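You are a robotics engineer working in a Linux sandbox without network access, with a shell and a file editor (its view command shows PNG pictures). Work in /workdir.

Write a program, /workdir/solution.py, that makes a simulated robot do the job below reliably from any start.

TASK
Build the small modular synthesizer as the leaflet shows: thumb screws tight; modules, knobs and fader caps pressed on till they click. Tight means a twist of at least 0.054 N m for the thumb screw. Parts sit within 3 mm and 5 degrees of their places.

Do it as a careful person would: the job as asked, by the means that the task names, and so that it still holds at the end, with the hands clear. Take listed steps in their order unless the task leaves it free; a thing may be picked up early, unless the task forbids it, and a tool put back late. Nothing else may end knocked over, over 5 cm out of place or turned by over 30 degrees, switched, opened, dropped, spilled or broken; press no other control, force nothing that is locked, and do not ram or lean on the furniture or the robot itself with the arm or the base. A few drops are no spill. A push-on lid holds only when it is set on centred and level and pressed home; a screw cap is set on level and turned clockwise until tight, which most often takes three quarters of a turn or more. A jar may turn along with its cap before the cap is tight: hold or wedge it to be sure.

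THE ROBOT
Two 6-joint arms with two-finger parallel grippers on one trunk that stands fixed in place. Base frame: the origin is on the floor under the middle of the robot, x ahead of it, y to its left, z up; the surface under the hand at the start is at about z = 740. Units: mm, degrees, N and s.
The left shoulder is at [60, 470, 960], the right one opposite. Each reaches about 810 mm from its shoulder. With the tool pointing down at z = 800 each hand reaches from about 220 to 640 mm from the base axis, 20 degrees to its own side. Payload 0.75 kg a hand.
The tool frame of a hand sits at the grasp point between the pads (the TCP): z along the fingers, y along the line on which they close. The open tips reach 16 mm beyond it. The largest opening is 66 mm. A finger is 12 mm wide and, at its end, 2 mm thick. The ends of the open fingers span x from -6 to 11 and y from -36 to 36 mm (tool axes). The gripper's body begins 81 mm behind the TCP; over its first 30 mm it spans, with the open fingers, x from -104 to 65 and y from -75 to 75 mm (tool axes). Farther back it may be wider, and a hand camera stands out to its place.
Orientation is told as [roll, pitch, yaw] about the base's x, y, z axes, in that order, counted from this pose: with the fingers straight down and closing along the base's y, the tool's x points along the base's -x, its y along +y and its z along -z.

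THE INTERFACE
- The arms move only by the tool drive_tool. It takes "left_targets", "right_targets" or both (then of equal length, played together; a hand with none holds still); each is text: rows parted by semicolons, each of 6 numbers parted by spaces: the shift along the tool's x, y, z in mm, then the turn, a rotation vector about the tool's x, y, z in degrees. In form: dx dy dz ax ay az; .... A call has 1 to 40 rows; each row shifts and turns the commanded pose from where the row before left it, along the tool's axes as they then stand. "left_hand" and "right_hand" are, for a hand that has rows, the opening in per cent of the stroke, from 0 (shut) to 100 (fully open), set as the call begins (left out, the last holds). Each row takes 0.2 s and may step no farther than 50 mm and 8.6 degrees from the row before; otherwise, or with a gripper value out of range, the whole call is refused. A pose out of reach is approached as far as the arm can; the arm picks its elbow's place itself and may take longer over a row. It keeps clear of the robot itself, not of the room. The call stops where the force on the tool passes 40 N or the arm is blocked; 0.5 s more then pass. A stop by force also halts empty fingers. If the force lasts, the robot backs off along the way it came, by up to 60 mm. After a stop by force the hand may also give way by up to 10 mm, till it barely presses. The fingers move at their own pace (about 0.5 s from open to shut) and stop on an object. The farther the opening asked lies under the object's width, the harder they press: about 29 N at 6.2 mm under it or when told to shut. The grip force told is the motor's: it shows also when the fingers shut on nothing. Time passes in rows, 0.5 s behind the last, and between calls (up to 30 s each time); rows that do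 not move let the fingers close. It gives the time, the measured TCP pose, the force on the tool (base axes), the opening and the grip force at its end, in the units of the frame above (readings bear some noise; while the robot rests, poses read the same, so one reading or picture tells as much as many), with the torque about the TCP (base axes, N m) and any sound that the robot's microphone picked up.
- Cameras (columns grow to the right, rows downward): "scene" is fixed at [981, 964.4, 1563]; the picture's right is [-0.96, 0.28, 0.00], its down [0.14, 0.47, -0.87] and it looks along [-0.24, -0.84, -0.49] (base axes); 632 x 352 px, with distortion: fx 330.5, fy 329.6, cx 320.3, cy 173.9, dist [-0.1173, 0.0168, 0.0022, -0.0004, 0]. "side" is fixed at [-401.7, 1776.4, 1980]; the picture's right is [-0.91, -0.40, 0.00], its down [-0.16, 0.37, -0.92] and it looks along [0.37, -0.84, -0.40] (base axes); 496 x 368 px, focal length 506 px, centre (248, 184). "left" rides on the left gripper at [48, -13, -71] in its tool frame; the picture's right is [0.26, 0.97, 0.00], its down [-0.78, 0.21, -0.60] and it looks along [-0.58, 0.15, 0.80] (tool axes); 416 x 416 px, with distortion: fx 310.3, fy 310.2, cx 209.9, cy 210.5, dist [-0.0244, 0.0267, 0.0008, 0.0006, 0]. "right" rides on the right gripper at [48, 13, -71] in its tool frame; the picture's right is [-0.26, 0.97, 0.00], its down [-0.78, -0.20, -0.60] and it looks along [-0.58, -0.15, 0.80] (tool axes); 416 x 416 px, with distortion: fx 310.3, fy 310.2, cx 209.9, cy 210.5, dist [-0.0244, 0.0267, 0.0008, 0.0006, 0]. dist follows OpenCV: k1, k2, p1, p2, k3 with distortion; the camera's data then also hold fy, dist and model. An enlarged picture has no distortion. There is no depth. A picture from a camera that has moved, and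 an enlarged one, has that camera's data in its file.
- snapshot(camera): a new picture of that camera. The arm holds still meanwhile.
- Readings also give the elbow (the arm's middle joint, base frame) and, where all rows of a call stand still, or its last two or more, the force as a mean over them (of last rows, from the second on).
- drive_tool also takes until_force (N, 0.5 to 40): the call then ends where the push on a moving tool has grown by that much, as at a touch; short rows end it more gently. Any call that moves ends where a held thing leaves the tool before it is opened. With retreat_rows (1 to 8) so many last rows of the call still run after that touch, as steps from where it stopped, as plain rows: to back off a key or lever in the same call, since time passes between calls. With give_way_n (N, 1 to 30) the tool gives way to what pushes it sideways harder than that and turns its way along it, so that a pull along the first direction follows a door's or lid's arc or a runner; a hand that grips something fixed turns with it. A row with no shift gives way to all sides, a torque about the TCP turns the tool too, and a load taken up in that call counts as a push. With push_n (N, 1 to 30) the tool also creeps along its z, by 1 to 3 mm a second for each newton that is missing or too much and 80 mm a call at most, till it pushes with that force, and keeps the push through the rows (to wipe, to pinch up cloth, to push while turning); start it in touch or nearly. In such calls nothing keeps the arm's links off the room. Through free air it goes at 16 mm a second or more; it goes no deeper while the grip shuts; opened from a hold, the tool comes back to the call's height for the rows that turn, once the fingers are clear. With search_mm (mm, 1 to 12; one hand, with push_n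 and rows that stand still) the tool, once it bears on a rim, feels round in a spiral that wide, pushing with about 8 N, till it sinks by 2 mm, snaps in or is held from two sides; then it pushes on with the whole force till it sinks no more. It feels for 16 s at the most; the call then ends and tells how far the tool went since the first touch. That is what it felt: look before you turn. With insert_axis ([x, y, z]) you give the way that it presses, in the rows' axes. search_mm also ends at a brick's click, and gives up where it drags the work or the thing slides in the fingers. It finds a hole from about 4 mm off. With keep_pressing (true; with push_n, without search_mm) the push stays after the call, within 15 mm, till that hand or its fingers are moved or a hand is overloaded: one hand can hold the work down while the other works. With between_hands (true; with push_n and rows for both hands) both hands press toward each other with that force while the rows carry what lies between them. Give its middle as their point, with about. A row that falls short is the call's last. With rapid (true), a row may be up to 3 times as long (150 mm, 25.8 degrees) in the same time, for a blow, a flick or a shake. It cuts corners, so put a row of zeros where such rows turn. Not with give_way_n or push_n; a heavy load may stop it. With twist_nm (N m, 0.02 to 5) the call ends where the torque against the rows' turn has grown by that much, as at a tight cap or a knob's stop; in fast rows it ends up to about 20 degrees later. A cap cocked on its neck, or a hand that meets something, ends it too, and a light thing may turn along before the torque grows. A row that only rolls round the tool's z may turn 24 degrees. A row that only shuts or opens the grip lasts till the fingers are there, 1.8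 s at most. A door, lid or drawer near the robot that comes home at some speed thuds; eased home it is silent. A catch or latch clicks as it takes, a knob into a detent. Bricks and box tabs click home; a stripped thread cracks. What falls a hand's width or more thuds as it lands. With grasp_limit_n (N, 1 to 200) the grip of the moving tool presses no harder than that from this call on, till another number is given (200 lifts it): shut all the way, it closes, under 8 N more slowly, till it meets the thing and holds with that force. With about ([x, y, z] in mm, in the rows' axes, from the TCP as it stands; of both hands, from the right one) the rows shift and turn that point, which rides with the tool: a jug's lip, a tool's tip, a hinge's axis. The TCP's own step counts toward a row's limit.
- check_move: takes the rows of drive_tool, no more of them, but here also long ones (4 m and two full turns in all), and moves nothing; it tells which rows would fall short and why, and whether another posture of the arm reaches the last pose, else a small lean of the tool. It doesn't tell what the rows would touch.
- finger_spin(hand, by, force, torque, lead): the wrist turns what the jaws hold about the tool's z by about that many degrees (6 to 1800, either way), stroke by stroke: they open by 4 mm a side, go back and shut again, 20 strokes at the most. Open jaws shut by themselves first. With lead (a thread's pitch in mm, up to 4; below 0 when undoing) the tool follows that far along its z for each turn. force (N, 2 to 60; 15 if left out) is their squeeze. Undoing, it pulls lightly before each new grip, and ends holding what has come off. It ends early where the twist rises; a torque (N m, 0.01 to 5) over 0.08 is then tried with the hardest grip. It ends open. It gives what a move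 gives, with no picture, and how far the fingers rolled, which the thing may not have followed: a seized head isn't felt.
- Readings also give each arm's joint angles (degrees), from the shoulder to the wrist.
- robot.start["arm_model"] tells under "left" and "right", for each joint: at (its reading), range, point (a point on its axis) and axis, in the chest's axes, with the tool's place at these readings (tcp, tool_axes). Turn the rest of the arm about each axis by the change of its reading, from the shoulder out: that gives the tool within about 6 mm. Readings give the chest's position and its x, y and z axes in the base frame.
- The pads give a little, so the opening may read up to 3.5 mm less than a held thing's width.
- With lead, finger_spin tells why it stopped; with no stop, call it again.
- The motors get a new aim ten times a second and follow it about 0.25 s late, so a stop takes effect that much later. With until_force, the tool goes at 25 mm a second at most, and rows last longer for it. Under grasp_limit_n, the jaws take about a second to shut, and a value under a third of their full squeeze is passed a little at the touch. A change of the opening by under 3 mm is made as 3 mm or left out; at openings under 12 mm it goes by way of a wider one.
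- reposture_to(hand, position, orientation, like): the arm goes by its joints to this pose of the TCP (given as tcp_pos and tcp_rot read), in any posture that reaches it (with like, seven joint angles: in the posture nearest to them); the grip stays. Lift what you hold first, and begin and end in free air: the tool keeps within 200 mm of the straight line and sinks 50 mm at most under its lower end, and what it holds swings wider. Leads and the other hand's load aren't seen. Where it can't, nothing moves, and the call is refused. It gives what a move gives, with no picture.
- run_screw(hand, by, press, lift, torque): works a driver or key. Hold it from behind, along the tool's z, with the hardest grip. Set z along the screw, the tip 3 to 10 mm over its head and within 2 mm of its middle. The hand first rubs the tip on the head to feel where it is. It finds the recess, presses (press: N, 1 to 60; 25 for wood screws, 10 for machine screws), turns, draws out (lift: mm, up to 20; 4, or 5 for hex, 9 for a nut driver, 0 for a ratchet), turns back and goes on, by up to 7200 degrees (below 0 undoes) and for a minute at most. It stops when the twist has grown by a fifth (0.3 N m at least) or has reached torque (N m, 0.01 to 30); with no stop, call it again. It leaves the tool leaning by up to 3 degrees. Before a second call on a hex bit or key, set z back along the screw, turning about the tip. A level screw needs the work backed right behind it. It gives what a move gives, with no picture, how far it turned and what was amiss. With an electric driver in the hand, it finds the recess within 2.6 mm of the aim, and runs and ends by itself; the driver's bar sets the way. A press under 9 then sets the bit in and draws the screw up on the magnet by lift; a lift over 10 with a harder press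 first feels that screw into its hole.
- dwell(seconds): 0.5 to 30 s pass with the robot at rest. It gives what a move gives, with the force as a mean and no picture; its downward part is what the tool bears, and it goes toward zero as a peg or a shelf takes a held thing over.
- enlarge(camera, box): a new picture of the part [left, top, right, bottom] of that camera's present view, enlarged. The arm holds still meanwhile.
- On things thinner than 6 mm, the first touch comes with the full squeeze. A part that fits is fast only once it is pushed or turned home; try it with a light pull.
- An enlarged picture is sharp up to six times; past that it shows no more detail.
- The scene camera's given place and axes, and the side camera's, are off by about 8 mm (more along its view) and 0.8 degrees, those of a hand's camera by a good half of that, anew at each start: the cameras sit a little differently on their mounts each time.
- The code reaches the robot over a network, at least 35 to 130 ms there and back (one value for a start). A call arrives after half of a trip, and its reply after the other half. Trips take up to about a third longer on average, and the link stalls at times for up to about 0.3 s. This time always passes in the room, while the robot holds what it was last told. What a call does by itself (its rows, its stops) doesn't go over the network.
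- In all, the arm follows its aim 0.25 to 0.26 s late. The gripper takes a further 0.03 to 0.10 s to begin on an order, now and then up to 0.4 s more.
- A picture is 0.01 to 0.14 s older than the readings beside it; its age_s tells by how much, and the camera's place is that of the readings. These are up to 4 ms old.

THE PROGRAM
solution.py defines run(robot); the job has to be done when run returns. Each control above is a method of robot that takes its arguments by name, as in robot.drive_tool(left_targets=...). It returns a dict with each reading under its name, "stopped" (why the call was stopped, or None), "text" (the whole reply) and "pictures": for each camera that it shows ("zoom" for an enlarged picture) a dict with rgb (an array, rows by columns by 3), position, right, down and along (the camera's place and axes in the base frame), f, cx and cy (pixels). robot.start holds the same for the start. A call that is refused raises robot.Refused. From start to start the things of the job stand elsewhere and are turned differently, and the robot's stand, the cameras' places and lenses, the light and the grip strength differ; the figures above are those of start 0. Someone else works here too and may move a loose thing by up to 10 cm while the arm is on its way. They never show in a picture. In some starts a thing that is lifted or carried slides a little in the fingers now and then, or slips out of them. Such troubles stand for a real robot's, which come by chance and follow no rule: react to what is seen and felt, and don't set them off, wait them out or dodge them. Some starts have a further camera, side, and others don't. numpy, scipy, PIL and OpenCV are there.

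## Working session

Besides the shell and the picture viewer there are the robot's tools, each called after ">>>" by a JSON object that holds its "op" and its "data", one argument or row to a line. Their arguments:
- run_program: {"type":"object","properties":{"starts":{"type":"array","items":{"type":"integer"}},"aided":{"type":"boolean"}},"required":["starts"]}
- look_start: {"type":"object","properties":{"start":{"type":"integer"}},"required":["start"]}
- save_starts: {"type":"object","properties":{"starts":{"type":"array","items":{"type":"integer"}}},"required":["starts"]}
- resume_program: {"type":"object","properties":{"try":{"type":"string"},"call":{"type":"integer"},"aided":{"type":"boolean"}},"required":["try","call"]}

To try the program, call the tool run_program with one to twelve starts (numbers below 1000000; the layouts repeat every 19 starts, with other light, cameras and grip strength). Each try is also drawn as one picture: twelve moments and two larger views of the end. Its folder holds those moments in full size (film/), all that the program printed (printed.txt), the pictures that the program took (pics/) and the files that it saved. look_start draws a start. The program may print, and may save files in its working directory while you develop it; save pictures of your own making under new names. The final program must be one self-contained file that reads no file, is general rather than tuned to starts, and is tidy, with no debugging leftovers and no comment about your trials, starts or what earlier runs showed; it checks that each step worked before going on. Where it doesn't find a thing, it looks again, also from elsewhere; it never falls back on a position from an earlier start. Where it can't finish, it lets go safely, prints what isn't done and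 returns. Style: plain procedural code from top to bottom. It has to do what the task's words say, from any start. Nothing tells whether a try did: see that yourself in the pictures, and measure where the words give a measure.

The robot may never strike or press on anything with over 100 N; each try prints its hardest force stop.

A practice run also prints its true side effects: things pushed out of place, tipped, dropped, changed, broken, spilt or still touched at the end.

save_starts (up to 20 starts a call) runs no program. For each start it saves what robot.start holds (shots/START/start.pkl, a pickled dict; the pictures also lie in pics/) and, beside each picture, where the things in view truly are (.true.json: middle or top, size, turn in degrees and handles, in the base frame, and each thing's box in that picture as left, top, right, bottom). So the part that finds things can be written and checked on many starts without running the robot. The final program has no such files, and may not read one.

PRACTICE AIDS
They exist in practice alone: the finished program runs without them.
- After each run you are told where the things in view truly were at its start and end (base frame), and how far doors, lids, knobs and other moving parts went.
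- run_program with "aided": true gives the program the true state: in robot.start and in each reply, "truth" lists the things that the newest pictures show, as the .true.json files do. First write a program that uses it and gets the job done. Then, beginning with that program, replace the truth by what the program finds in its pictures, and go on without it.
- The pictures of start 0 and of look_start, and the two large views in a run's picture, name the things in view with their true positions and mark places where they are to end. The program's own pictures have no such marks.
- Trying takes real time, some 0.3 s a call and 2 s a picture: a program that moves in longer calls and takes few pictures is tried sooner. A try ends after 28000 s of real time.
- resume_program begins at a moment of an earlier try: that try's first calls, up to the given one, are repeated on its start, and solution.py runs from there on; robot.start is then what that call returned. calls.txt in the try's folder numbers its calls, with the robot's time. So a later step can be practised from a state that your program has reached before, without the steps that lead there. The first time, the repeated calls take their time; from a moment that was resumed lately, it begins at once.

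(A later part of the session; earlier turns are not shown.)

```bash
cd /workdir && ls && cmp solution.py final_050.py && echo same && diff -rq src src_050; wc -l solution.py
```

```text
build.py
dev
final_033.py
final_035.py
final_046.py
final_050.py
lsthings.py
m.py
pics
runs
shots
solution.py
src
src_025
src_026
src_028
src_031
src_032
src_033
src_035
src_046
src_047
src_049
src_050
start0
v
same
Files src/70_plan.py and src_050/70_plan.py differ
2240 solution.py
```

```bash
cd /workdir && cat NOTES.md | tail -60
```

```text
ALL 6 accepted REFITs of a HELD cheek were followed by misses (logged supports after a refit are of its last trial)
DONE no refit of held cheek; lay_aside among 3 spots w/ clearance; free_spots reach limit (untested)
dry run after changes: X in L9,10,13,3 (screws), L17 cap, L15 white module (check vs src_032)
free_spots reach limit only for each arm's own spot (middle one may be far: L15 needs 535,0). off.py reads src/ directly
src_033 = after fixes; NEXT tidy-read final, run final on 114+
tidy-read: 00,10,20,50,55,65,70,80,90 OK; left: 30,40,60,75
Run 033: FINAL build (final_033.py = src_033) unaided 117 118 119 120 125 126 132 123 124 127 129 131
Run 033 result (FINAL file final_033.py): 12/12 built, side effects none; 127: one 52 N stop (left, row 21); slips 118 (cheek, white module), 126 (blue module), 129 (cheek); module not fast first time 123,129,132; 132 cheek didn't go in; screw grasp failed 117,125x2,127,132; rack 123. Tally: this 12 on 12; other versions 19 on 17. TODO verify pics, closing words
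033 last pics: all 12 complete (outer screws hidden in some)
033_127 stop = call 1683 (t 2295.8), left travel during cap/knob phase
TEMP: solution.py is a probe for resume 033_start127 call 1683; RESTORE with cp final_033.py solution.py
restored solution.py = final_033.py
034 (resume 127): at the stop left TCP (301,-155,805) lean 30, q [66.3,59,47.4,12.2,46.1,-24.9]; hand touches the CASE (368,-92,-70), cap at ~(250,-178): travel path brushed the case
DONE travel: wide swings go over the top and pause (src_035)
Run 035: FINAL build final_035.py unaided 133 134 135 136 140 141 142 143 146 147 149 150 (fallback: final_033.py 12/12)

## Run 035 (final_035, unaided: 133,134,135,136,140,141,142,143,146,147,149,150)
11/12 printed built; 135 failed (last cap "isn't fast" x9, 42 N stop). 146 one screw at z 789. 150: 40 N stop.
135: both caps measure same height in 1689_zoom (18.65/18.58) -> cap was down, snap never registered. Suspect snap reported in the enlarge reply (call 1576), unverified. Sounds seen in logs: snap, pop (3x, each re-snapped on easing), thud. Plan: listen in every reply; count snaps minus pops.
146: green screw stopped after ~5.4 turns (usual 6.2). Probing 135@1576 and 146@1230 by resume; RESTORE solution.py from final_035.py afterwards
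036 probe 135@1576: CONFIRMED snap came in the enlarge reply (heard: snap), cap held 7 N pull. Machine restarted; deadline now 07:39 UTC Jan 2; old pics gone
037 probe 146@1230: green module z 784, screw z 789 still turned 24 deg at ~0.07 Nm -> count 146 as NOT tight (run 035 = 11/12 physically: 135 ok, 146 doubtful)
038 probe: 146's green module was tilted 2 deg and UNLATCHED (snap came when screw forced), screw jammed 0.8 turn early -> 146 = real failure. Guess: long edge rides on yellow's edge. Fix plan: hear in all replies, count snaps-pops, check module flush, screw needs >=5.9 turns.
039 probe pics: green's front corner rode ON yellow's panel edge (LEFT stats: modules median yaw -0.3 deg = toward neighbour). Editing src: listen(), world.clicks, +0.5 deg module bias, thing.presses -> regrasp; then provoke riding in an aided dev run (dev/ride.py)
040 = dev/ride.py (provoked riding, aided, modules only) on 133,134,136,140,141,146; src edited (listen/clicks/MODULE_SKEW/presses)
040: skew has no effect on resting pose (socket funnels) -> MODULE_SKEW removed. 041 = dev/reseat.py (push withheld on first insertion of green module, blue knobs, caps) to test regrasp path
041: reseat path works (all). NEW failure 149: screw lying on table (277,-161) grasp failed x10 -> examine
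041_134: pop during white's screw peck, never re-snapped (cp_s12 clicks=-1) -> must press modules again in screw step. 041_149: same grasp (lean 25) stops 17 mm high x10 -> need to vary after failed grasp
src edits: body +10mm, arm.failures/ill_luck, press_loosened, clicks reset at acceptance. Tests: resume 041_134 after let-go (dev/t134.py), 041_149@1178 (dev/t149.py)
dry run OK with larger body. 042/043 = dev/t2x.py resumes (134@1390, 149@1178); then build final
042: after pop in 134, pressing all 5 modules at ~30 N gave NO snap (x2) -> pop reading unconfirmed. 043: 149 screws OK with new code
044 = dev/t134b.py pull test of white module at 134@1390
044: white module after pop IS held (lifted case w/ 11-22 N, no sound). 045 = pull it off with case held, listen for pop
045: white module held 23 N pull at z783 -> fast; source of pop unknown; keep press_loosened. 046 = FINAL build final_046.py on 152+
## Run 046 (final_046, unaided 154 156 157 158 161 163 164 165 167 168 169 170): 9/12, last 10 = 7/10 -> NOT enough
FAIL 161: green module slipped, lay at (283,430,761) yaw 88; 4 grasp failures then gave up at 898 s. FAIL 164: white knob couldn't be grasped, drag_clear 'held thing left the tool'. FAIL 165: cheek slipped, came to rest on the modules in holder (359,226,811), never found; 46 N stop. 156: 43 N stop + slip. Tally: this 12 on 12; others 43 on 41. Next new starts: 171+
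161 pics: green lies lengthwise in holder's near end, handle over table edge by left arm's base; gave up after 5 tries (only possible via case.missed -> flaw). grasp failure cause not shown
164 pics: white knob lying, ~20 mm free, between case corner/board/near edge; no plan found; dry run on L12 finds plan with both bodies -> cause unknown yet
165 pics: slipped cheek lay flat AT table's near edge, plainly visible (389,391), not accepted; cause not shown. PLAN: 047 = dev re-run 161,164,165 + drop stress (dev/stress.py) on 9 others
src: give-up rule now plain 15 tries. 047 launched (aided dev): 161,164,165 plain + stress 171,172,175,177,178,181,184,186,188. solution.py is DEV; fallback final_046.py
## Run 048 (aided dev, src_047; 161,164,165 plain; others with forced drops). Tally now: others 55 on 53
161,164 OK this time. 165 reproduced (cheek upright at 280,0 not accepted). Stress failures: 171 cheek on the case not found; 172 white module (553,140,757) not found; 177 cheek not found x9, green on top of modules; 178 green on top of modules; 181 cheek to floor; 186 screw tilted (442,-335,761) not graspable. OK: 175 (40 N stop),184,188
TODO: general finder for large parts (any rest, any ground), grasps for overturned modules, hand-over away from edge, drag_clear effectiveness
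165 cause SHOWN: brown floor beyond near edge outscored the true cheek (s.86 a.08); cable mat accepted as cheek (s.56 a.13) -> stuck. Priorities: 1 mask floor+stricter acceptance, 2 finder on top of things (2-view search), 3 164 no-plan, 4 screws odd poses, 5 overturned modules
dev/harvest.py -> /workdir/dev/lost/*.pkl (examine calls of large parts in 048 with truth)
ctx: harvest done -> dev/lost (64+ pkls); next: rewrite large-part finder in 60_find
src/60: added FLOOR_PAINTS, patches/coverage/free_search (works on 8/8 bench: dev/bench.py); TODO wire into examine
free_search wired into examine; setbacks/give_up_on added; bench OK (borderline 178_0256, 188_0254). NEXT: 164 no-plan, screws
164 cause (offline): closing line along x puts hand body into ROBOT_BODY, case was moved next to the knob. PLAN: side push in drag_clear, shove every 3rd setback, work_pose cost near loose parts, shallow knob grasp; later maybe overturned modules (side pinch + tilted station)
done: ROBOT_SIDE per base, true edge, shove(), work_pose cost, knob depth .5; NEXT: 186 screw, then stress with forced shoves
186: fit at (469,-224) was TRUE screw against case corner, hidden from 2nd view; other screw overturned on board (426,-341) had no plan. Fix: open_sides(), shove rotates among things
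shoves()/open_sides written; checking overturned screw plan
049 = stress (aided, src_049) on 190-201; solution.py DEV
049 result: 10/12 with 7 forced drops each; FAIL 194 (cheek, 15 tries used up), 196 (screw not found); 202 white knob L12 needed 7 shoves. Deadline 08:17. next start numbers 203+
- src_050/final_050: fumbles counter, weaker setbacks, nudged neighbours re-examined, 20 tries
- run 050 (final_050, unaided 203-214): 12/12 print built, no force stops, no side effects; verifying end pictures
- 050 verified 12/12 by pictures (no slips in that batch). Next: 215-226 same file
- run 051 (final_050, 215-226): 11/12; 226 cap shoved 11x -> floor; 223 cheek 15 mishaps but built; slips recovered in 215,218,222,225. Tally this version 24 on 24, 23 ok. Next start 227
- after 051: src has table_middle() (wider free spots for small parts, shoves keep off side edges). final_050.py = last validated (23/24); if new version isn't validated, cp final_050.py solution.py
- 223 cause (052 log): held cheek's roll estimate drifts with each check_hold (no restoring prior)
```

```bash
cd /workdir && diff src/70_plan.py src_050/70_plan.py; cat src/80_hands.py
```

```text
68,72d67
< def table_middle():
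<     """The y of the table's middle, where the leaflet stands."""
<     return placed(named('leaflet')[0])[1, 3]
< 
< 
75,76c70
<     ys = [y for y in range(-510, 511, 15) if abs(y - table_middle()) < 490 and (size < 30 or abs(y) <= 420)]
<     spots = np.insert(grid(np.arange(250, 540, 15), ys).reshape(-1, 2), 2, TABLE_TOP + 5, 1)
---
>     spots = np.insert(grid(np.arange(250, 540, 15), np.arange(-420, 421, 15)).reshape(-1, 2), 2, TABLE_TOP + 5, 1)
147d140
<     costs += np.clip(abs(ends[:, 1] - table_middle()) - 480, 0, None) / 15
# ---------------------------------------------------------------- handling a thing

MOUTHS = {'cheek': 18, 'module': 12, 'screw': 10, 'knob': 12.5, 'cap': 12.5}  # how far over its seat a part first meets it
SEARCH = [np.zeros(3)] * 3 + [reach * about(2, 140 * k)[:, 0] * [1.7, 0.7, 0] for k, reach in enumerate(np.linspace(1.2, 2.6, 8))]
PINCH_PLAY = np.array([0.6, 0.25, 0.6, 1.5, 3, 1.5])  # how a thing may shift between the fingers


def watch(arm, thing, point=None):
    """Updates the model from a picture taken where the arm is, a close one of a small thing or of a point.
    Tells whether the thing may be where it is thought to be."""
    view = picture(arm, placed(thing)[:3, 3] if extent(thing) < 30 else point, 90)
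    observe(view)
    for doubted in poorly_seen([world.case] + [thing] * (thing is not world.case), 0.66):
        if not (doubted is arm.holds and doubted.family == 'cheek'):  # too little of a held cheek shows
            refit(view, doubted)
    log_watch(arm, thing, view)  # dev
    return not thing.missed


def watch_case(arm, point=None):
    loosen(world.case, leeway(world.case, 1.5))
    if not watch(arm, world.case, point):
        raise Mishap('the case has moved')


def close_in(arm, T, distances, way=Z):
    for distance in distances:
        nudge(arm, shifted(T, distance * way))
        if bears(arm):
            return
    creep(arm, T, 1.2, tries=3)


def rise(arm, height):
    glide(arm, shifted(placed(arm.tool), height * Z))


def give_up_on(thing):
    """Notes that a thing couldn't be grasped where it was thought to be. It has to be looked for anew."""
    world.setbacks.append(placed(thing)[:3, 3])
    thing.known = False


def pick_up(thing, carry):
    """Grasps and lifts a thing as planned. Gives False, with nothing touched, if the plan has to be made anew."""
    arm, way = carry.arm, way_out(carry.tool)
    thing.pose = before = min(thing.pose @ twins(thing.family), key=lambda T: norm(step_between(T @ carry.grasp, carry.tool)[3:]))
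    park(other_arm(arm))
    travel(arm, shifted(carry.tool, 45 * way), carry.opening)
    loosen(thing, leeway(thing, 1) * [1, 1, 0.3, 0.3, 0.3, 1])
    thing.known = watch(arm, thing)
    moved = step_between(before, placed(thing)) * (1 if extent(thing) > 30 else [1, 1, 1, 0, 0, 1])
    if not thing.known or norm(moved * [1, 1, 1, 0.5, 0.5, 0.5]) > 6:
        return False
    T = nudged(before, moved) @ inv(before) @ carry.tool
    close_in(arm, shifted(T, 15 * way), (15, 4, 0), way)
    close_in(arm, T, (7, 0), way)
    if miss_of(arm, T)[2] > -3:
        set_grip(arm, 0)
    log('GRIP', thing.name, arm.width, carry.width, miss_of(arm, T))  # dev
    if not -4 < arm.width - carry.width < (2.5 if extent(thing) > 30 else 0.7):
        thing.fumbles += 1
        give_up_on(thing)
        raise Mishap(f'the grasp of the {thing.name} failed')
    pinch = inv(placed(arm.tool)) @ placed(thing) @ carry.grasp @ pose(at=TIP)
    squared = nudged(pinch, np.r_[-Y * pinch[1, 3], np.cross(pinch[:3, 1], Y) / DEG])
    arm.holds, thing.lay, thing.width, thing.seat = thing, placed(thing), carry.width, None
    thing.turns = thing.presses = 0
    put(thing, placed(arm.tool) @ squared @ inv(carry.grasp @ pose(at=TIP)), PINCH_PLAY, arm.tool)
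    watch(arm, thing)
    rise(arm, 40)
    return True


def check_hold(arm, play=1.0):
    loosen(arm.holds, play * PINCH_PLAY)
    return watch(arm, arm.holds)


def ease(arm):
    """Takes the pressure off whatever the tool bears on."""
    if bears(arm):
        drive(arm, np.linspace(arm.aim, arm.links.angles, 3)[1:])
    relax(arm)


def let_go(arm, opening):
    ease(arm)
    thing, arm.holds = arm.holds, None
    put(thing, placed(thing), leeway(thing, 1.5))
    set_grip(arm, opening)
    rise(arm, max(45, apply(placed(thing), thing.shape['corners'])[..., 2].max() + 18 - apply(placed(arm.tool), TIP)[2]))


def lower(arm, T):
    """Brings the held thing to a pose from above, till it bears on what is under it."""
    thing = arm.holds
    travel(arm, shifted(T @ inv(thing.pose), 25 * Z))
    check_hold(arm)
    for height in (12, *np.arange(4, -12, -2.5)):
        nudge(arm, shifted(T @ inv(thing.pose), height * Z))
        if bears(arm):
            break
    log('LAID', step_between(T, placed(thing)))  # dev


def tool_for(arm, parent, seat, offset):
    """The tool's pose that has the held thing at an offset from its seat on a parent."""
    return placed(parent) @ shifted(seat, offset) @ inv(arm.holds.pose)


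def off_seat(thing, parent, seat):
    return step_between(seat, inv(placed(parent)) @ placed(thing))


def peck(arm, parent, seat, offset):
    """Lowers the held thing toward its seat till it bears on something. Tells whether it is felt and seen to have gone in."""
    thing, mouth = arm.holds, MOUTHS[arm.holds.family]
    point, inside = apply(thing.pose, -10 * Z), 9 if thing.family == 'cheek' else mouth - 3.7
    creep(arm, tool_for(arm, parent, seat, offset + (mouth + 3) * Z), 0.7, point, 5)
    height = off_seat(thing, parent, seat)[2]
    while not bears(arm) and height > -8:
        height = min(height, off_seat(thing, parent, seat)[2] + 1) - (2 if height > mouth - 4 else 3.5)
        nudge(arm, tool_for(arm, parent, seat, offset + height * Z), point)
        log('      rel', off_seat(thing, parent, seat))  # dev
    log('PECK', thing.name, offset, off_seat(thing, parent, seat), arm.force.round())  # dev
    if clicked() or not -6.5 < off_seat(thing, parent, seat)[2] < inside:
        return clicked()
    return check_hold(arm) and off_seat(thing, parent, seat)[2] < inside + 1 and angle_between(placed(thing)[:3, 2], Z) < 14


def insert(arm, parent, seat):
    """Brings the held thing over its seat and pecks at that, farther and farther around, and most of all along the
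    fingers' faces, where the camera judges worst. Tells whether it went in. A cheek comes down clear of the case first."""
    family, doubts = arm.holds.family, 0
    mouth, outward = MOUTHS[family] * Z, 7 * np.sign(seat[0, 3]) * X * (family == 'cheek')
    for _ in range(3):
        travel(arm, tool_for(arm, parent, seat, mouth + 32 * Z + outward))
        loosen(parent, leeway(parent, 1))
        check_hold(arm)
        if not parent.missed:
            break
        find_moved()
    facing = about(2, heading((inv(placed(parent)) @ placed(arm.tool))[:3, 1]) + 90)
    for offset in SEARCH:
        T = tool_for(arm, parent, seat, mouth / 2)
        if strain(angles_for(arm, T), 1.5) == np.inf or room(arm, obstacles(arm), T, arm.width) < -4:
            break
        for height, share in ((22, 1), (13, 1), (7, 0.5)) if family == 'cheek' else ((11, 0),):
            nudge(arm, tool_for(arm, parent, seat, mouth + height * Z + share * outward))
        loosen(parent, leeway(parent, 0.5))
        doubts += not check_hold(arm, 0.6) or parent.missed
        if doubts > 2:
            break
        if angle_between(placed(arm.holds)[:3, 2], Z) < 12 and peck(arm, parent, seat, facing @ offset):
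            return True
        nudge(arm, shifted(placed(arm.tool), 7 * Z))
    return False


def in_rack(T):
    return cdist([apply(T, -8.5 * Z)], apply(placed(named('board')[0]), RACK_HOLES)).min() < 6


def set_down(arm, T, opening):
    """Leaves the held thing at a pose for the time being; a screw may go into a hole of the rack."""
    thing, board = arm.holds, named('board')[0]
    if not in_rack(T):
        lower(arm, T)
    elif not insert(arm, board, inv(placed(board)) @ T):
        raise Mishap("the screw doesn't go into the rack")
    let_go(arm, opening)
    thing.known = watch(arm, thing)


def lay_aside(arm):
    """Lays the held thing on a free part of the table: the way up that it lay, or else as it hangs from the upright hand."""
    thing, scene = arm.holds, scenery(surroundings([world.table]))
    turns = about(2, ANY)[:, None] @ np.array([thing.lay[:3, :3], POINTING_DOWN @ thing.pose[:3, :3]])
    poses, outside = np.array([pose(turns, spot) for spot in free_spots(scene, extent(thing))]), skin(thing.shape['corners'], 25)
    poses[..., 2, 3] += TABLE_TOP - apply(poses, outside)[..., 2].min(-1)
    gaps = np.minimum(clearance(scene, apply(poses, outside), 30), apply(poses, outside)[..., 0] - world.edge).min(-1)
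    costs = reach_costs(poses @ inv(thing.pose), 2)[world.arms.index(arm)] + [0, 1.3] + (np.maximum(25 - gaps, 0) / 8) ** 2
    set_down(arm, poses.reshape(-1, 4, 4)[costs.argmin()], arm.width + 13)
    thing.known = False


def push(arm, most, point=TIP):
    """Pushes straight down with a point of the tool, harder and harder, till a click or that many newtons."""
    for _ in range(14):
        if clicked() or arm.force[2] > most or norm(arm.force) > most + 3:
            break
        effect = jacobian(arm.links.angles + arm.links.offsets, point)
        drive(arm, [arm.aim - 3.5 * effect[2] / (1000 * DEG * STIFFNESS)] * 3)


def handiest(tools, costs):
    """The arm and the one of some poses of the tool that cost least. The other arm makes way."""
    side, k = np.unravel_index(costs.argmin(), costs.shape)
    if costs[side, k] == np.inf:
        raise Mishap('no arm reaches the place')
    park(world.arms[1 - side])
    return world.arms[side], tools[k]


def hover(arm, T, opening):
    """Brings the tool over a pose at the case and looks. Gives that pose as the case is now seen to stand."""
    on_case = inv(placed(world.case)) @ T
    travel(arm, shifted(T, 38 * Z), opening)
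    watch_case(arm)
    return placed(world.case) @ on_case


def press(point, most):
    """Presses on a point of the case with the shut fingertips of the arm that reaches it best. Tells how far over it they ended."""
    R = about(2, np.arange(0, 360, 15))[:, None] @ about(0, np.arange(-30, 31, 10)) @ POINTING_DOWN
    tools = placed(world.case) @ pose(R.reshape(-1, 3, 3), point) @ pose(at=-TIP)
    costs = reach_costs(tools, 12) + [np.nan_to_num(norm(angles_for(arm, tools) - arm.links.angles, axis=1)) / 200 for arm in world.arms]
    costs += np.maximum(3 - room(world.left, scenery(surroundings()), shifted(tools, 4 * Z), 0), 0)
    arm, T = handiest(tools, costs)
    T = hover(arm, T, 0)
    close_in(arm, T, (18, 8, 3, *range(0, -10, -2)))
    if miss_of(arm, T)[2] < 2.2:  # else there is nothing to press on
        push(arm, most)
    log('PRESSED', clicked(), arm.name, miss_of(arm, T), arm.force)  # dev
    height = -miss_of(arm, T)[2]
    ease(arm)
    rise(arm, 40)
    return height


def shove(thing):
    """Moves a thing that can't be grasped where it lies into the open with the fingertips."""
    middle, (tools, ways, costs) = placed(thing)[:3, 3], shoves(thing)
    arm, tool = handiest(tools.reshape(-1, 4, 4), costs.reshape(2, -1))
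    on_top, bearing, _ = np.unravel_index(costs.min(0).argmin(), tools.shape[:3])
    travel(arm, shifted(tool, 45 * Z), 25)
    watch(arm, thing)
    set_grip(arm, 8)
    close_in(arm, shifted(tool, placed(thing)[:3, 3] - middle), (22, 10, 4, 0, *range(0, -10 * on_top, -2)))
    log('SHOVE', where(thing), on_top, ways[bearing], costs.min(), miss_of(arm, tool), arm.force)  # dev
    end = angles_for(arm, shifted(placed(arm.tool), ways[bearing] + 6 * (not on_top) * unit(ways[bearing])))
    for share in (1, 0.7, 0.7) if on_top else (1, 0.7):  # the soft joints have to be aimed beyond the end
        drive(arm, np.linspace(arm.aim, arm.aim + share * np.nan_to_num(end - arm.links.angles), 7)[1:])
    ease(arm)
    rise(arm, 45)


def roll(arm, angle, step=23.5, **options):
    """Turns the wrist alone."""
    return drive(arm, np.linspace(arm.aim, [*arm.aim[:5], angle], int(abs(angle - arm.aim[5]) / step) + 2)[1:], **options)


def stroke(arm, screw, head, slowly):
    """Grips a screw's head and turns it by up to nearly a turn. Tells whether it stopped the wrist or rolled out of the grip."""
    roll(arm, -160)
    put(screw, placed(screw), (0.3, 0.3, 1, 0.5, 0.5, 0), world.case)
    watch_case(arm, placed(screw)[:3, 3])
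    axis = np.array([2.6 if slowly else 1.2, 0, TIP[2]])
    level = about(2, heading(-placed(arm.tool)[:3, 0])) @ POINTING_DOWN
    creep(arm, pose(level, apply(placed(world.case), head)) @ pose(at=-axis), 0.8, axis, 4)
    set_grip(arm, 6.5)
    if arm.width < 9.5:
        screw.known = False
        raise Mishap('the screw is not between the fingers')
    reply = roll(arm, -5, 4, twist_nm=0.07) if slowly else roll(arm, 160, twist_nm=0.05)
    screw.turns += (arm.links.angles[5] + 160) / 360
    resisted = 'torque' in (reply['stopped'] or '') or arm.width < 9.5
    log('STROKE', arm.name, arm.links.angles[5].round(), int(resisted), arm.width, off_seat(screw, world.case, screw.seat))  # dev
    set_grip(arm, 24)
    return resisted


def tighten(screw):
    """Turns a screw in. Once it resists, two slow strokes have to meet 0.07 N m. Tells whether they did with the screw down,
    which is felt if it has made too few turns for that."""
    head = apply(screw.seat, -2 * Z)
    tools = pose(about(2, np.arange(0, 360, 10)) @ POINTING_DOWN, apply(placed(world.case), head) + TIP * Z)
    costs = reach_costs(tools, 0) + [np.nan_to_num(abs(angles_for(arm, tools)[:, 5] + 140)) / 100 + norm(miss_of(arm, tools[0])) / 1500
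                                     for arm in world.arms]
    (arm, T), stops = handiest(tools, costs), 0
    close_in(arm, hover(arm, T, 26), (18, 8))
    for _ in range(16):
        stops = stops + 1 if stroke(arm, screw, head, stops > 0) else stops * (screw.turns > 5.5)
        if stops == 3:
            break
    rise(arm, 40)
    return stops == 3 and (screw.turns > 5.5 or press(apply(screw.seat, 5.5 * Z), 8) < 2)


def drag_case(goal):
    """Slides the case to a goal, with a hand on each cheek."""
    case, grasps, holds = world.case, grasps_of('cheek'), []
    cheeks = sorted(named('cheek'), key=lambda cheek: cheek.seat[0, 3])
    park(world.right)
    for side, (arm, cheek) in enumerate(zip(world.arms, cheeks)):
        here, there = (station(cheek, T @ cheek.seat, grasps, 4) for T in (placed(case), goal))
        costs = here.costs[side] + there.costs[side] + 99 * (apply(grasps.poses, TIP)[:, 2] < 14)
        if costs.min() > 99:
            raise Mishap('the case is out of reach')
        close_in(arm, hover(arm, shifted(here.tools[np.unravel_index(costs.argmin(), costs.shape)], 3 * Z), 27), (22, 10, 0))
        set_grip(arm, 0)
        if arm.width < 12:
            raise Mishap('the grasp of the case failed')
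        holds.append(inv(placed(case)) @ placed(arm.tool))
    for T in [*case_way(goal), goal]:
        left, right = (np.linspace(arm.aim, angles_for(arm, T @ hold) + 0.7 * (arm.aim - arm.links.angles), 6)[1:]
                       for arm, hold in zip(world.arms, holds))
        rows, world.right.aim = rows_of(world.right, right), right[-1]
        put(case, T, leeway(case, 8))
        drive(world.left, left, right_targets='; '.join(rows))
        log('   drag', [miss_of(arm, T @ hold) for arm, hold in zip(world.arms, holds)], world.right.force)  # dev
    for arm in world.arms:
        drive(arm, [arm.links.angles])
        set_grip(arm, 22)
        rise(arm, 45)
    look(world.left, goal[:3, 3], 300)
```

```bash
cd /workdir && cat src/90_job.py; cat dev/short.py
```

```text
# ---------------------------------------------------------------- the job

PRESS_POINTS = {'cheek': (0, 0, 23), 'module': (0, 3, 0), 'white module': (0, 18, 0), 'knob': (0, 0, 8), 'cap': (0, 0, 8)}


def leaflet_steps():
    """Each part with its seat on the case, in the leaflet's order."""
    steps = [('cheek', pose(at=(141 * s, 0, 31))) for s in (1, -1)]
    steps += [(colour + ' module', module_seat(colour)) for colour in MODULES]
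    steps += [('screw', module_seat(colour) @ pose(at=(0, SCREW_Y, 8.5))) for colour in MODULES]
    for colour in sorted(MODULES, key=lambda colour: colour == 'green'):
        steps += [('cap' if colour == 'green' else colour + ' knob', module_seat(colour) @ pose(at=(0, y, 10))) for y in MODULES[colour][2]]
    return steps


def sits(thing, seat, height):
    """Whether a thing is known to be on a seat, no higher than that over it."""
    shift = off_seat(thing, world.case, seat)[:3]
    return thing.known and norm(shift[:2]) < 3 and shift[2] < height and angle_between(placed(thing)[:3, 2], Z) < 3 + 150 / extent(thing)


def next_carry(things, seat):
    """The handiest of some like things, and how to carry it toward a seat. If none can be grasped, or two grasps have
    failed, one is shoved to another place, and the case may have to make room for it."""
    goal = placed(world.case) @ seat
    found = sorted((thing for thing in things if thing.known),
                   key=lambda thing: norm((placed(thing) - goal)[:3, 3]) - 500 * placed(thing)[2, 2])
    for thing in found:
        put(thing, rested(scenery(surroundings([thing])), thing, placed(thing)), leeway(thing, 0.7))
        carry = (in_rack(placed(thing)) or thing.fumbles < 2) and plan(thing, goal)
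        if carry:
            return thing, carry
    if not found:
        world.setbacks = []
        raise Mishap(f'no {things[0].name} is found')
    thing = min(found, key=lambda thing: setbacks_at(thing, placed(thing)))
    thing.fumbles, world.work_poses = 0, {}
    try:
        shove(thing)
    finally:
        give_up_on(thing)
    raise Mishap(f"the {things[0].name} couldn't be grasped where it lay")


def find_lost(things):
    """Looks for those of some things that aren't known, and anew at small parts beside them that seem to have been nudged."""
    find_moved()
    for thing in things:
        if not thing.known:
            find_again(thing)
    for other in known_things(things):
        point = placed(other)[:3, 3]
        if other.missed and extent(other) < 30 and any(thing.known and norm(placed(thing)[:3, 3] - point) < 45 for thing in things):
            examine(nearest_arm(point), other, placed(other))


def fetch(things, seat):
    """Gets one of some like things into a hand, grasped so that it can go on a seat; on the way it may be set down."""
    for _ in range(8):
        thing, carry = next_carry(things, seat)
        target = inv(placed(world.case)) @ carry.target
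        if pick_up(thing, carry):
            if carry.final:
                return thing, carry, target
            set_down(carry.arm, carry.target, carry.release)
            things, thing.fumbles = [thing], 0 if thing.known else thing.fumbles + 1
        find_lost(things)
    raise Mishap(f"the {things[0].name} can't be turned the right way")


def set_on(things, seat):
    """Sets one of some like things on a seat and gives that one. One that was set there before is taken to be there
    still unless it is seen elsewhere: making it fast will tell. One that was pressed in vain is lifted and set on anew."""
    case, height = world.case, MOUTHS[things[0].family] - 2
    find_lost(things)
    for thing in things:
        threaded = thing.turns > 1 and norm(off_seat(thing, case, seat)[:2]) < 8
        if sits(thing, seat, height) and thing.presses < 4 or thing.seat is seat and (threaded or not thing.known):
            return thing
        thing.seat = None
    thing, carry, target = fetch(things, seat)
    if not insert(carry.arm, case, target):
        raise Mishap(f"the {thing.name} doesn't go in")
    if thing.family in ('knob', 'cap'):
        push(carry.arm, 16, thing.pose[:3, 3])
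    let_go(carry.arm, carry.release)
    put(thing, placed(case) @ shifted(target, 4.5 * Z * (thing.family == 'screw')), leeway(thing, 1), case)
    loosen(case, leeway(case, 1))
    thing.seat, thing.known = seat, watch(carry.arm, thing)
    log('LEFT', thing.name, off_seat(thing, case, target), clicked())  # dev
    find_moved()
    if not (clicked() or sits(thing, seat, height)) and examine(carry.arm, thing, placed(thing)) and not sits(thing, seat, height):
        raise Mishap(f"the {thing.name} isn't on its seat")
    return thing


def press_point(kind, seat):
    return apply(seat, PRESS_POINTS.get(kind) or PRESS_POINTS[kind.split()[-1]])


def press_loosened(seat):
    """If a catch was heard to let go, presses the modules again, from the one nearest to a seat on, till it takes."""
    for colour in sorted(MODULES, key=lambda colour: abs(MODULES[colour][1] - seat[0, 3])):
        if world.clicks < 0:
            press(press_point(colour + ' module', module_seat(colour)), 27)


def install(kind, seat):
    """Sets a loose thing of a kind on its seat and makes it fast. From then on it is a part of the case."""
    case = world.case
    thing = set_on([thing for thing in named(kind) if thing.seat is None or thing.seat is seat], seat)
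    put(thing, placed(thing), leeway(thing, 1), case)
    thing.seat = seat
    if kind == 'screw':
        press_loosened(seat)
        fast = tighten(thing)
        press_loosened(seat)
    elif kind == 'cheek':
        fast = abs(press(press_point(kind, seat), 12)) < 4
    else:
        for most in (30, 33):
            if not clicked():
                press(press_point(kind, seat), most)
                thing.presses += 1
        fast = clicked()
    thing.known = False
    if not fast:
        raise Mishap(f"the {kind} isn't fast")
    case.shape = joined(case.shape, thing.shape, seat[:3, 3])
    world.clicks, world.setbacks, world.left.failures, world.right.failures = 0, [], [], []


def move_case(goal):
    find_moved()
    if norm(step_between(placed(world.case), goal)) > 20 and not in_the_way(goal):
        drag_case(goal)


def bring_case_near(for_modules):
    """Slides the case to where it is best worked on, unless it still is there."""
    find_moved()
    if for_modules not in world.work_poses or norm(step_between(placed(world.case), world.work_poses[for_modules])) > 35:
        world.work_poses[for_modules] = work_pose(for_modules)
        move_case(world.work_poses[for_modules])


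def free_hand(arm):
    """Puts back what the hand still holds, opens it and lifts it clear."""
    thing = arm.holds
    if lost_hold(arm):
        put(thing, placed(thing), 0)
        arm.holds, thing.known = None, False
    drive(arm, [arm.links.angles])
    if arm.holds:
        rise(arm, 35)
        if not (in_rack(thing.lay) and works(set_down, arm, thing.lay, arm.width + 9)) and arm.holds:
            lay_aside(arm)
    elif placed(arm.tool)[2, 3] < SAFE_HEIGHT:
        set_grip(arm, arm.width + 9)
        rise(arm, 50)


def works(step, *arguments):
    """Carries out a step and tells whether it went without a mishap."""
    try:
        step(*arguments)
    except (Mishap, world.robot.Refused) as trouble:
        print('Mishap:', trouble)
        log('MISHAP', trouble)  # dev
        return False
    return True


def persist(tries, step, *arguments):
    """Tries a step till it works, and frees the hands after each mishap."""
    for _ in range(tries):
        if works(step, *arguments):
            return True
        for arm in world.arms:
            arm.failures.append(placed(arm.tool))
            any(works(free_hand, arm) for _ in range(3))
    return False


def assemble(steps):
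    """Takes steps off the list as they are done, till one doesn't work in several tries."""
    failures = 0
    while steps and failures < 20:
        kind, seat = steps[0]
        log('STEP', 20 - len(steps), kind)  # dev
        if kind != 'cheek':
            persist(2, bring_case_near, kind.endswith('module'))
        failures = 0 if persist(1, install, kind, seat) else failures + 1
        if not failures:
            del steps[0]
            checkpoint('s%d' % (20 - len(steps)))  # dev


def run(robot):
    steps = leaflet_steps()
    for _ in range(3):
        begin(robot)
        if persist(1, survey):
            world.home = placed(world.case)
            checkpoint('survey')  # dev
            assemble(steps)
            break
    finish(steps)


def finish(steps):
    """Puts the synthesizer back where the case stood, takes the hands away and tells what is left to do."""
    if all(kind != 'cheek' for kind, _ in steps):
        persist(3, move_case, world.home)
    for arm in world.arms:
        persist(2, park, arm)
    print('Not done: ' + ', '.join(kind for kind, _ in steps) if steps else 'The synthesizer is built.')
class TimeUp(BaseException): pass
_install = install
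def install(kind, seat):
    if kind != 'cheek' or DEV.t > 800: raise TimeUp
    _install(kind, seat)
def bring_case_near(for_modules): raise TimeUp
_run = run
def run(robot):
    try: _run(Recorder(robot))
    except TimeUp: print('TIME UP')
```

```bash
cd /workdir && grep -n "def put" -A14 src/*.py | head -40; grep -n "def loosen" -A10 src/*.py; grep -n "def observe" -A45 src/*.py; grep -n "def log_watch" -A25 dev/*.py src/*.py | head -50
```

```text
src/30_frames.py:37:def put(thing, T, doubt, parent=None):
src/30_frames.py-38-    """Takes the thing to be at T (base frame) and to move with parent from now on."""
src/30_frames.py-39-    thing.parent, thing.pose, thing.known = parent, inv(placed(parent)) @ T, True
src/30_frames.py-40-    world.doubt[thing.slot] = world.doubt[:, thing.slot] = 0
src/30_frames.py-41-    loosen(thing, doubt)
src/30_frames.py-42-
src/30_frames.py-43-
src/30_frames.py-44-def rides_on(frame, carrier):
src/30_frames.py-45-    return frame is not None and (frame is carrier or rides_on(frame.parent, carrier))
src/30_frames.py-46-
src/30_frames.py-47-
src/30_frames.py-48-def is_held(thing):
src/30_frames.py-49-    return any(thing.parent is arm.tool for arm in world.arms)
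src/30_frames.py-50-
src/30_frames.py-51-
src/30_frames.py:24:def loosen(frame, doubt):
src/30_frames.py-25-    """Adds to the doubt of a frame's shift and turn. A held thing turns about the fingers' pads."""
src/30_frames.py-26-    spread = np.eye(6)
src/30_frames.py-27-    if any(frame is arm.holds for arm in world.arms):
src/30_frames.py-28-        spread[:3, 3:] = np.cross(np.eye(3), frame.pose[:3, 3] - PADS).T * DEG
src/30_frames.py-29-    world.doubt[frame.slot, frame.slot] += spread * np.square(doubt) @ spread.T
src/30_frames.py-30-
src/30_frames.py-31-
src/30_frames.py-32-def placed(frame):
src/30_frames.py-33-    """The frame's pose in the base frame."""
src/30_frames.py-34-    return pose() if frame is None else placed(frame.parent) @ frame.pose
src/40_vision.py:223:def observe(view):
src/40_vision.py-224-    """Fits all known things. One that doesn't match may have been nudged; if not, it is left out and noted as missed."""
src/40_vision.py-225-    saved, things = belief(), landmarks()
src/40_vision.py-226-    fit(view, things)
src/40_vision.py-227-    doubted, missing = poorly_seen(things), []
src/40_vision.py-228-    for _ in range(2 if doubted else 0):
src/40_vision.py-229-        restore(saved)
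src/40_vision.py-230-        for thing in doubted:
src/40_vision.py-231-            if thing not in missing:
src/40_vision.py-232-                loosen(thing, (2, 0.3, 2, 1, 6, 1) if is_held(thing) else np.minimum(leeway(thing, 3), (3, 3, 0.3, 0.5, 0.5, 3)))
src/40_vision.py-233-        fit(view, [thing for thing in things if thing not in missing])
src/40_vision.py-234-        missing = poorly_seen(doubted, 0.6)
src/40_vision.py-235-        if not missing:
src/40_vision.py-236-            break
src/40_vision.py-237-    for thing in things:
src/40_vision.py-238-        if thing.support is not None:
src/40_vision.py-239-            thing.missed = thing.support < 0.38
src/40_vision.py-240-
src/40_vision.py-241-
src/40_vision.py-242-def refit(view, thing):
src/40_vision.py-243-    """Tries whether a thing fits far better some mm away on its ground, or slid or swung between the fingers that hold it."""
src/40_vision.py-244-    saved, T, marks, held = belief(), thing.pose, thing.marks, is_held(thing)
src/40_vision.py-245-    doubt = (1.5, 0.3, 1.5, 1, 6, 1) if held else leeway(thing, 1.5) * [1, 1, 0.2, 0.2, 0.2, 1]
src/40_vision.py-246-    starts = [shifted(T, a * X + b * (Z if held else Y)) for a, b in itertools.product(range(-10, 11, 5), repeat=2)]
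src/40_vision.py-247-    starts += [pose(about(1, swing), PADS) @ shifted(T, -PADS) for swing in (-50, -35, -20, 20, 35, 50) if held]
src/40_vision.py-248-    fits = [(max(thing.support + 0.2, 0.6), False, saved)]
src/40_vision.py-249-    for start in starts:
src/40_vision.py-250-        restore(saved)
src/40_vision.py-251-        put(thing, placed(thing.parent) @ start, doubt, thing.parent)
src/40_vision.py-252-        fit(view, [thing])
src/40_vision.py-253-        fits.append(((thing.support or 0) * min(thing.marks / (0.8 * marks), 1) - norm((thing.pose - T)[:3, 3]) / 200, True, belief()))
src/40_vision.py-254-    _, better, best = max(fits, key=lambda one: one[0])
src/40_vision.py-255-    restore(best)
src/40_vision.py-256-    thing.missed &= not better
src/40_vision.py-257-    log('REFIT', thing.name, better, round(_, 2), step_between(T, thing.pose))  # dev
src/40_vision.py-258-
src/40_vision.py-259-
dev/devlib.py:99:def log_watch(arm, thing, view):
dev/devlib.py-100-    log_view(view, 'watch'); H = inv(placed(arm.tool)) @ placed(thing); log('      ', where(thing), 'in tool', H[:3, 3] - TIP, H[:3, 2])
dev/devlib.py-101-def recorded_views(run, tag, first=0, last=9999):
dev/devlib.py-102-    """All pictures of a run as frozen views, with the calibration of a checkpoint: (call, time, view)"""
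dev/devlib.py-103-    start, calls = load_calls('/workdir/runs/' + run); from_checkpoint('/workdir/runs/%s/cp_%s.pkl' % (run, tag), None); out = []; t = 0
dev/devlib.py-104-    for k, (name, kw, r) in enumerate(calls[:last]):
dev/devlib.py-105-        if 'left_tcp_pos' in r and name != 'snapshot' and name != 'enlarge': take_readings(r); t = r['time']
dev/devlib.py-106-        elif k >= first: out.append((k, t, frozen(view_of(getattr(world, kw['camera']), decoded(list(r['pictures'].values())[0])))))
dev/devlib.py-107-    return out
```

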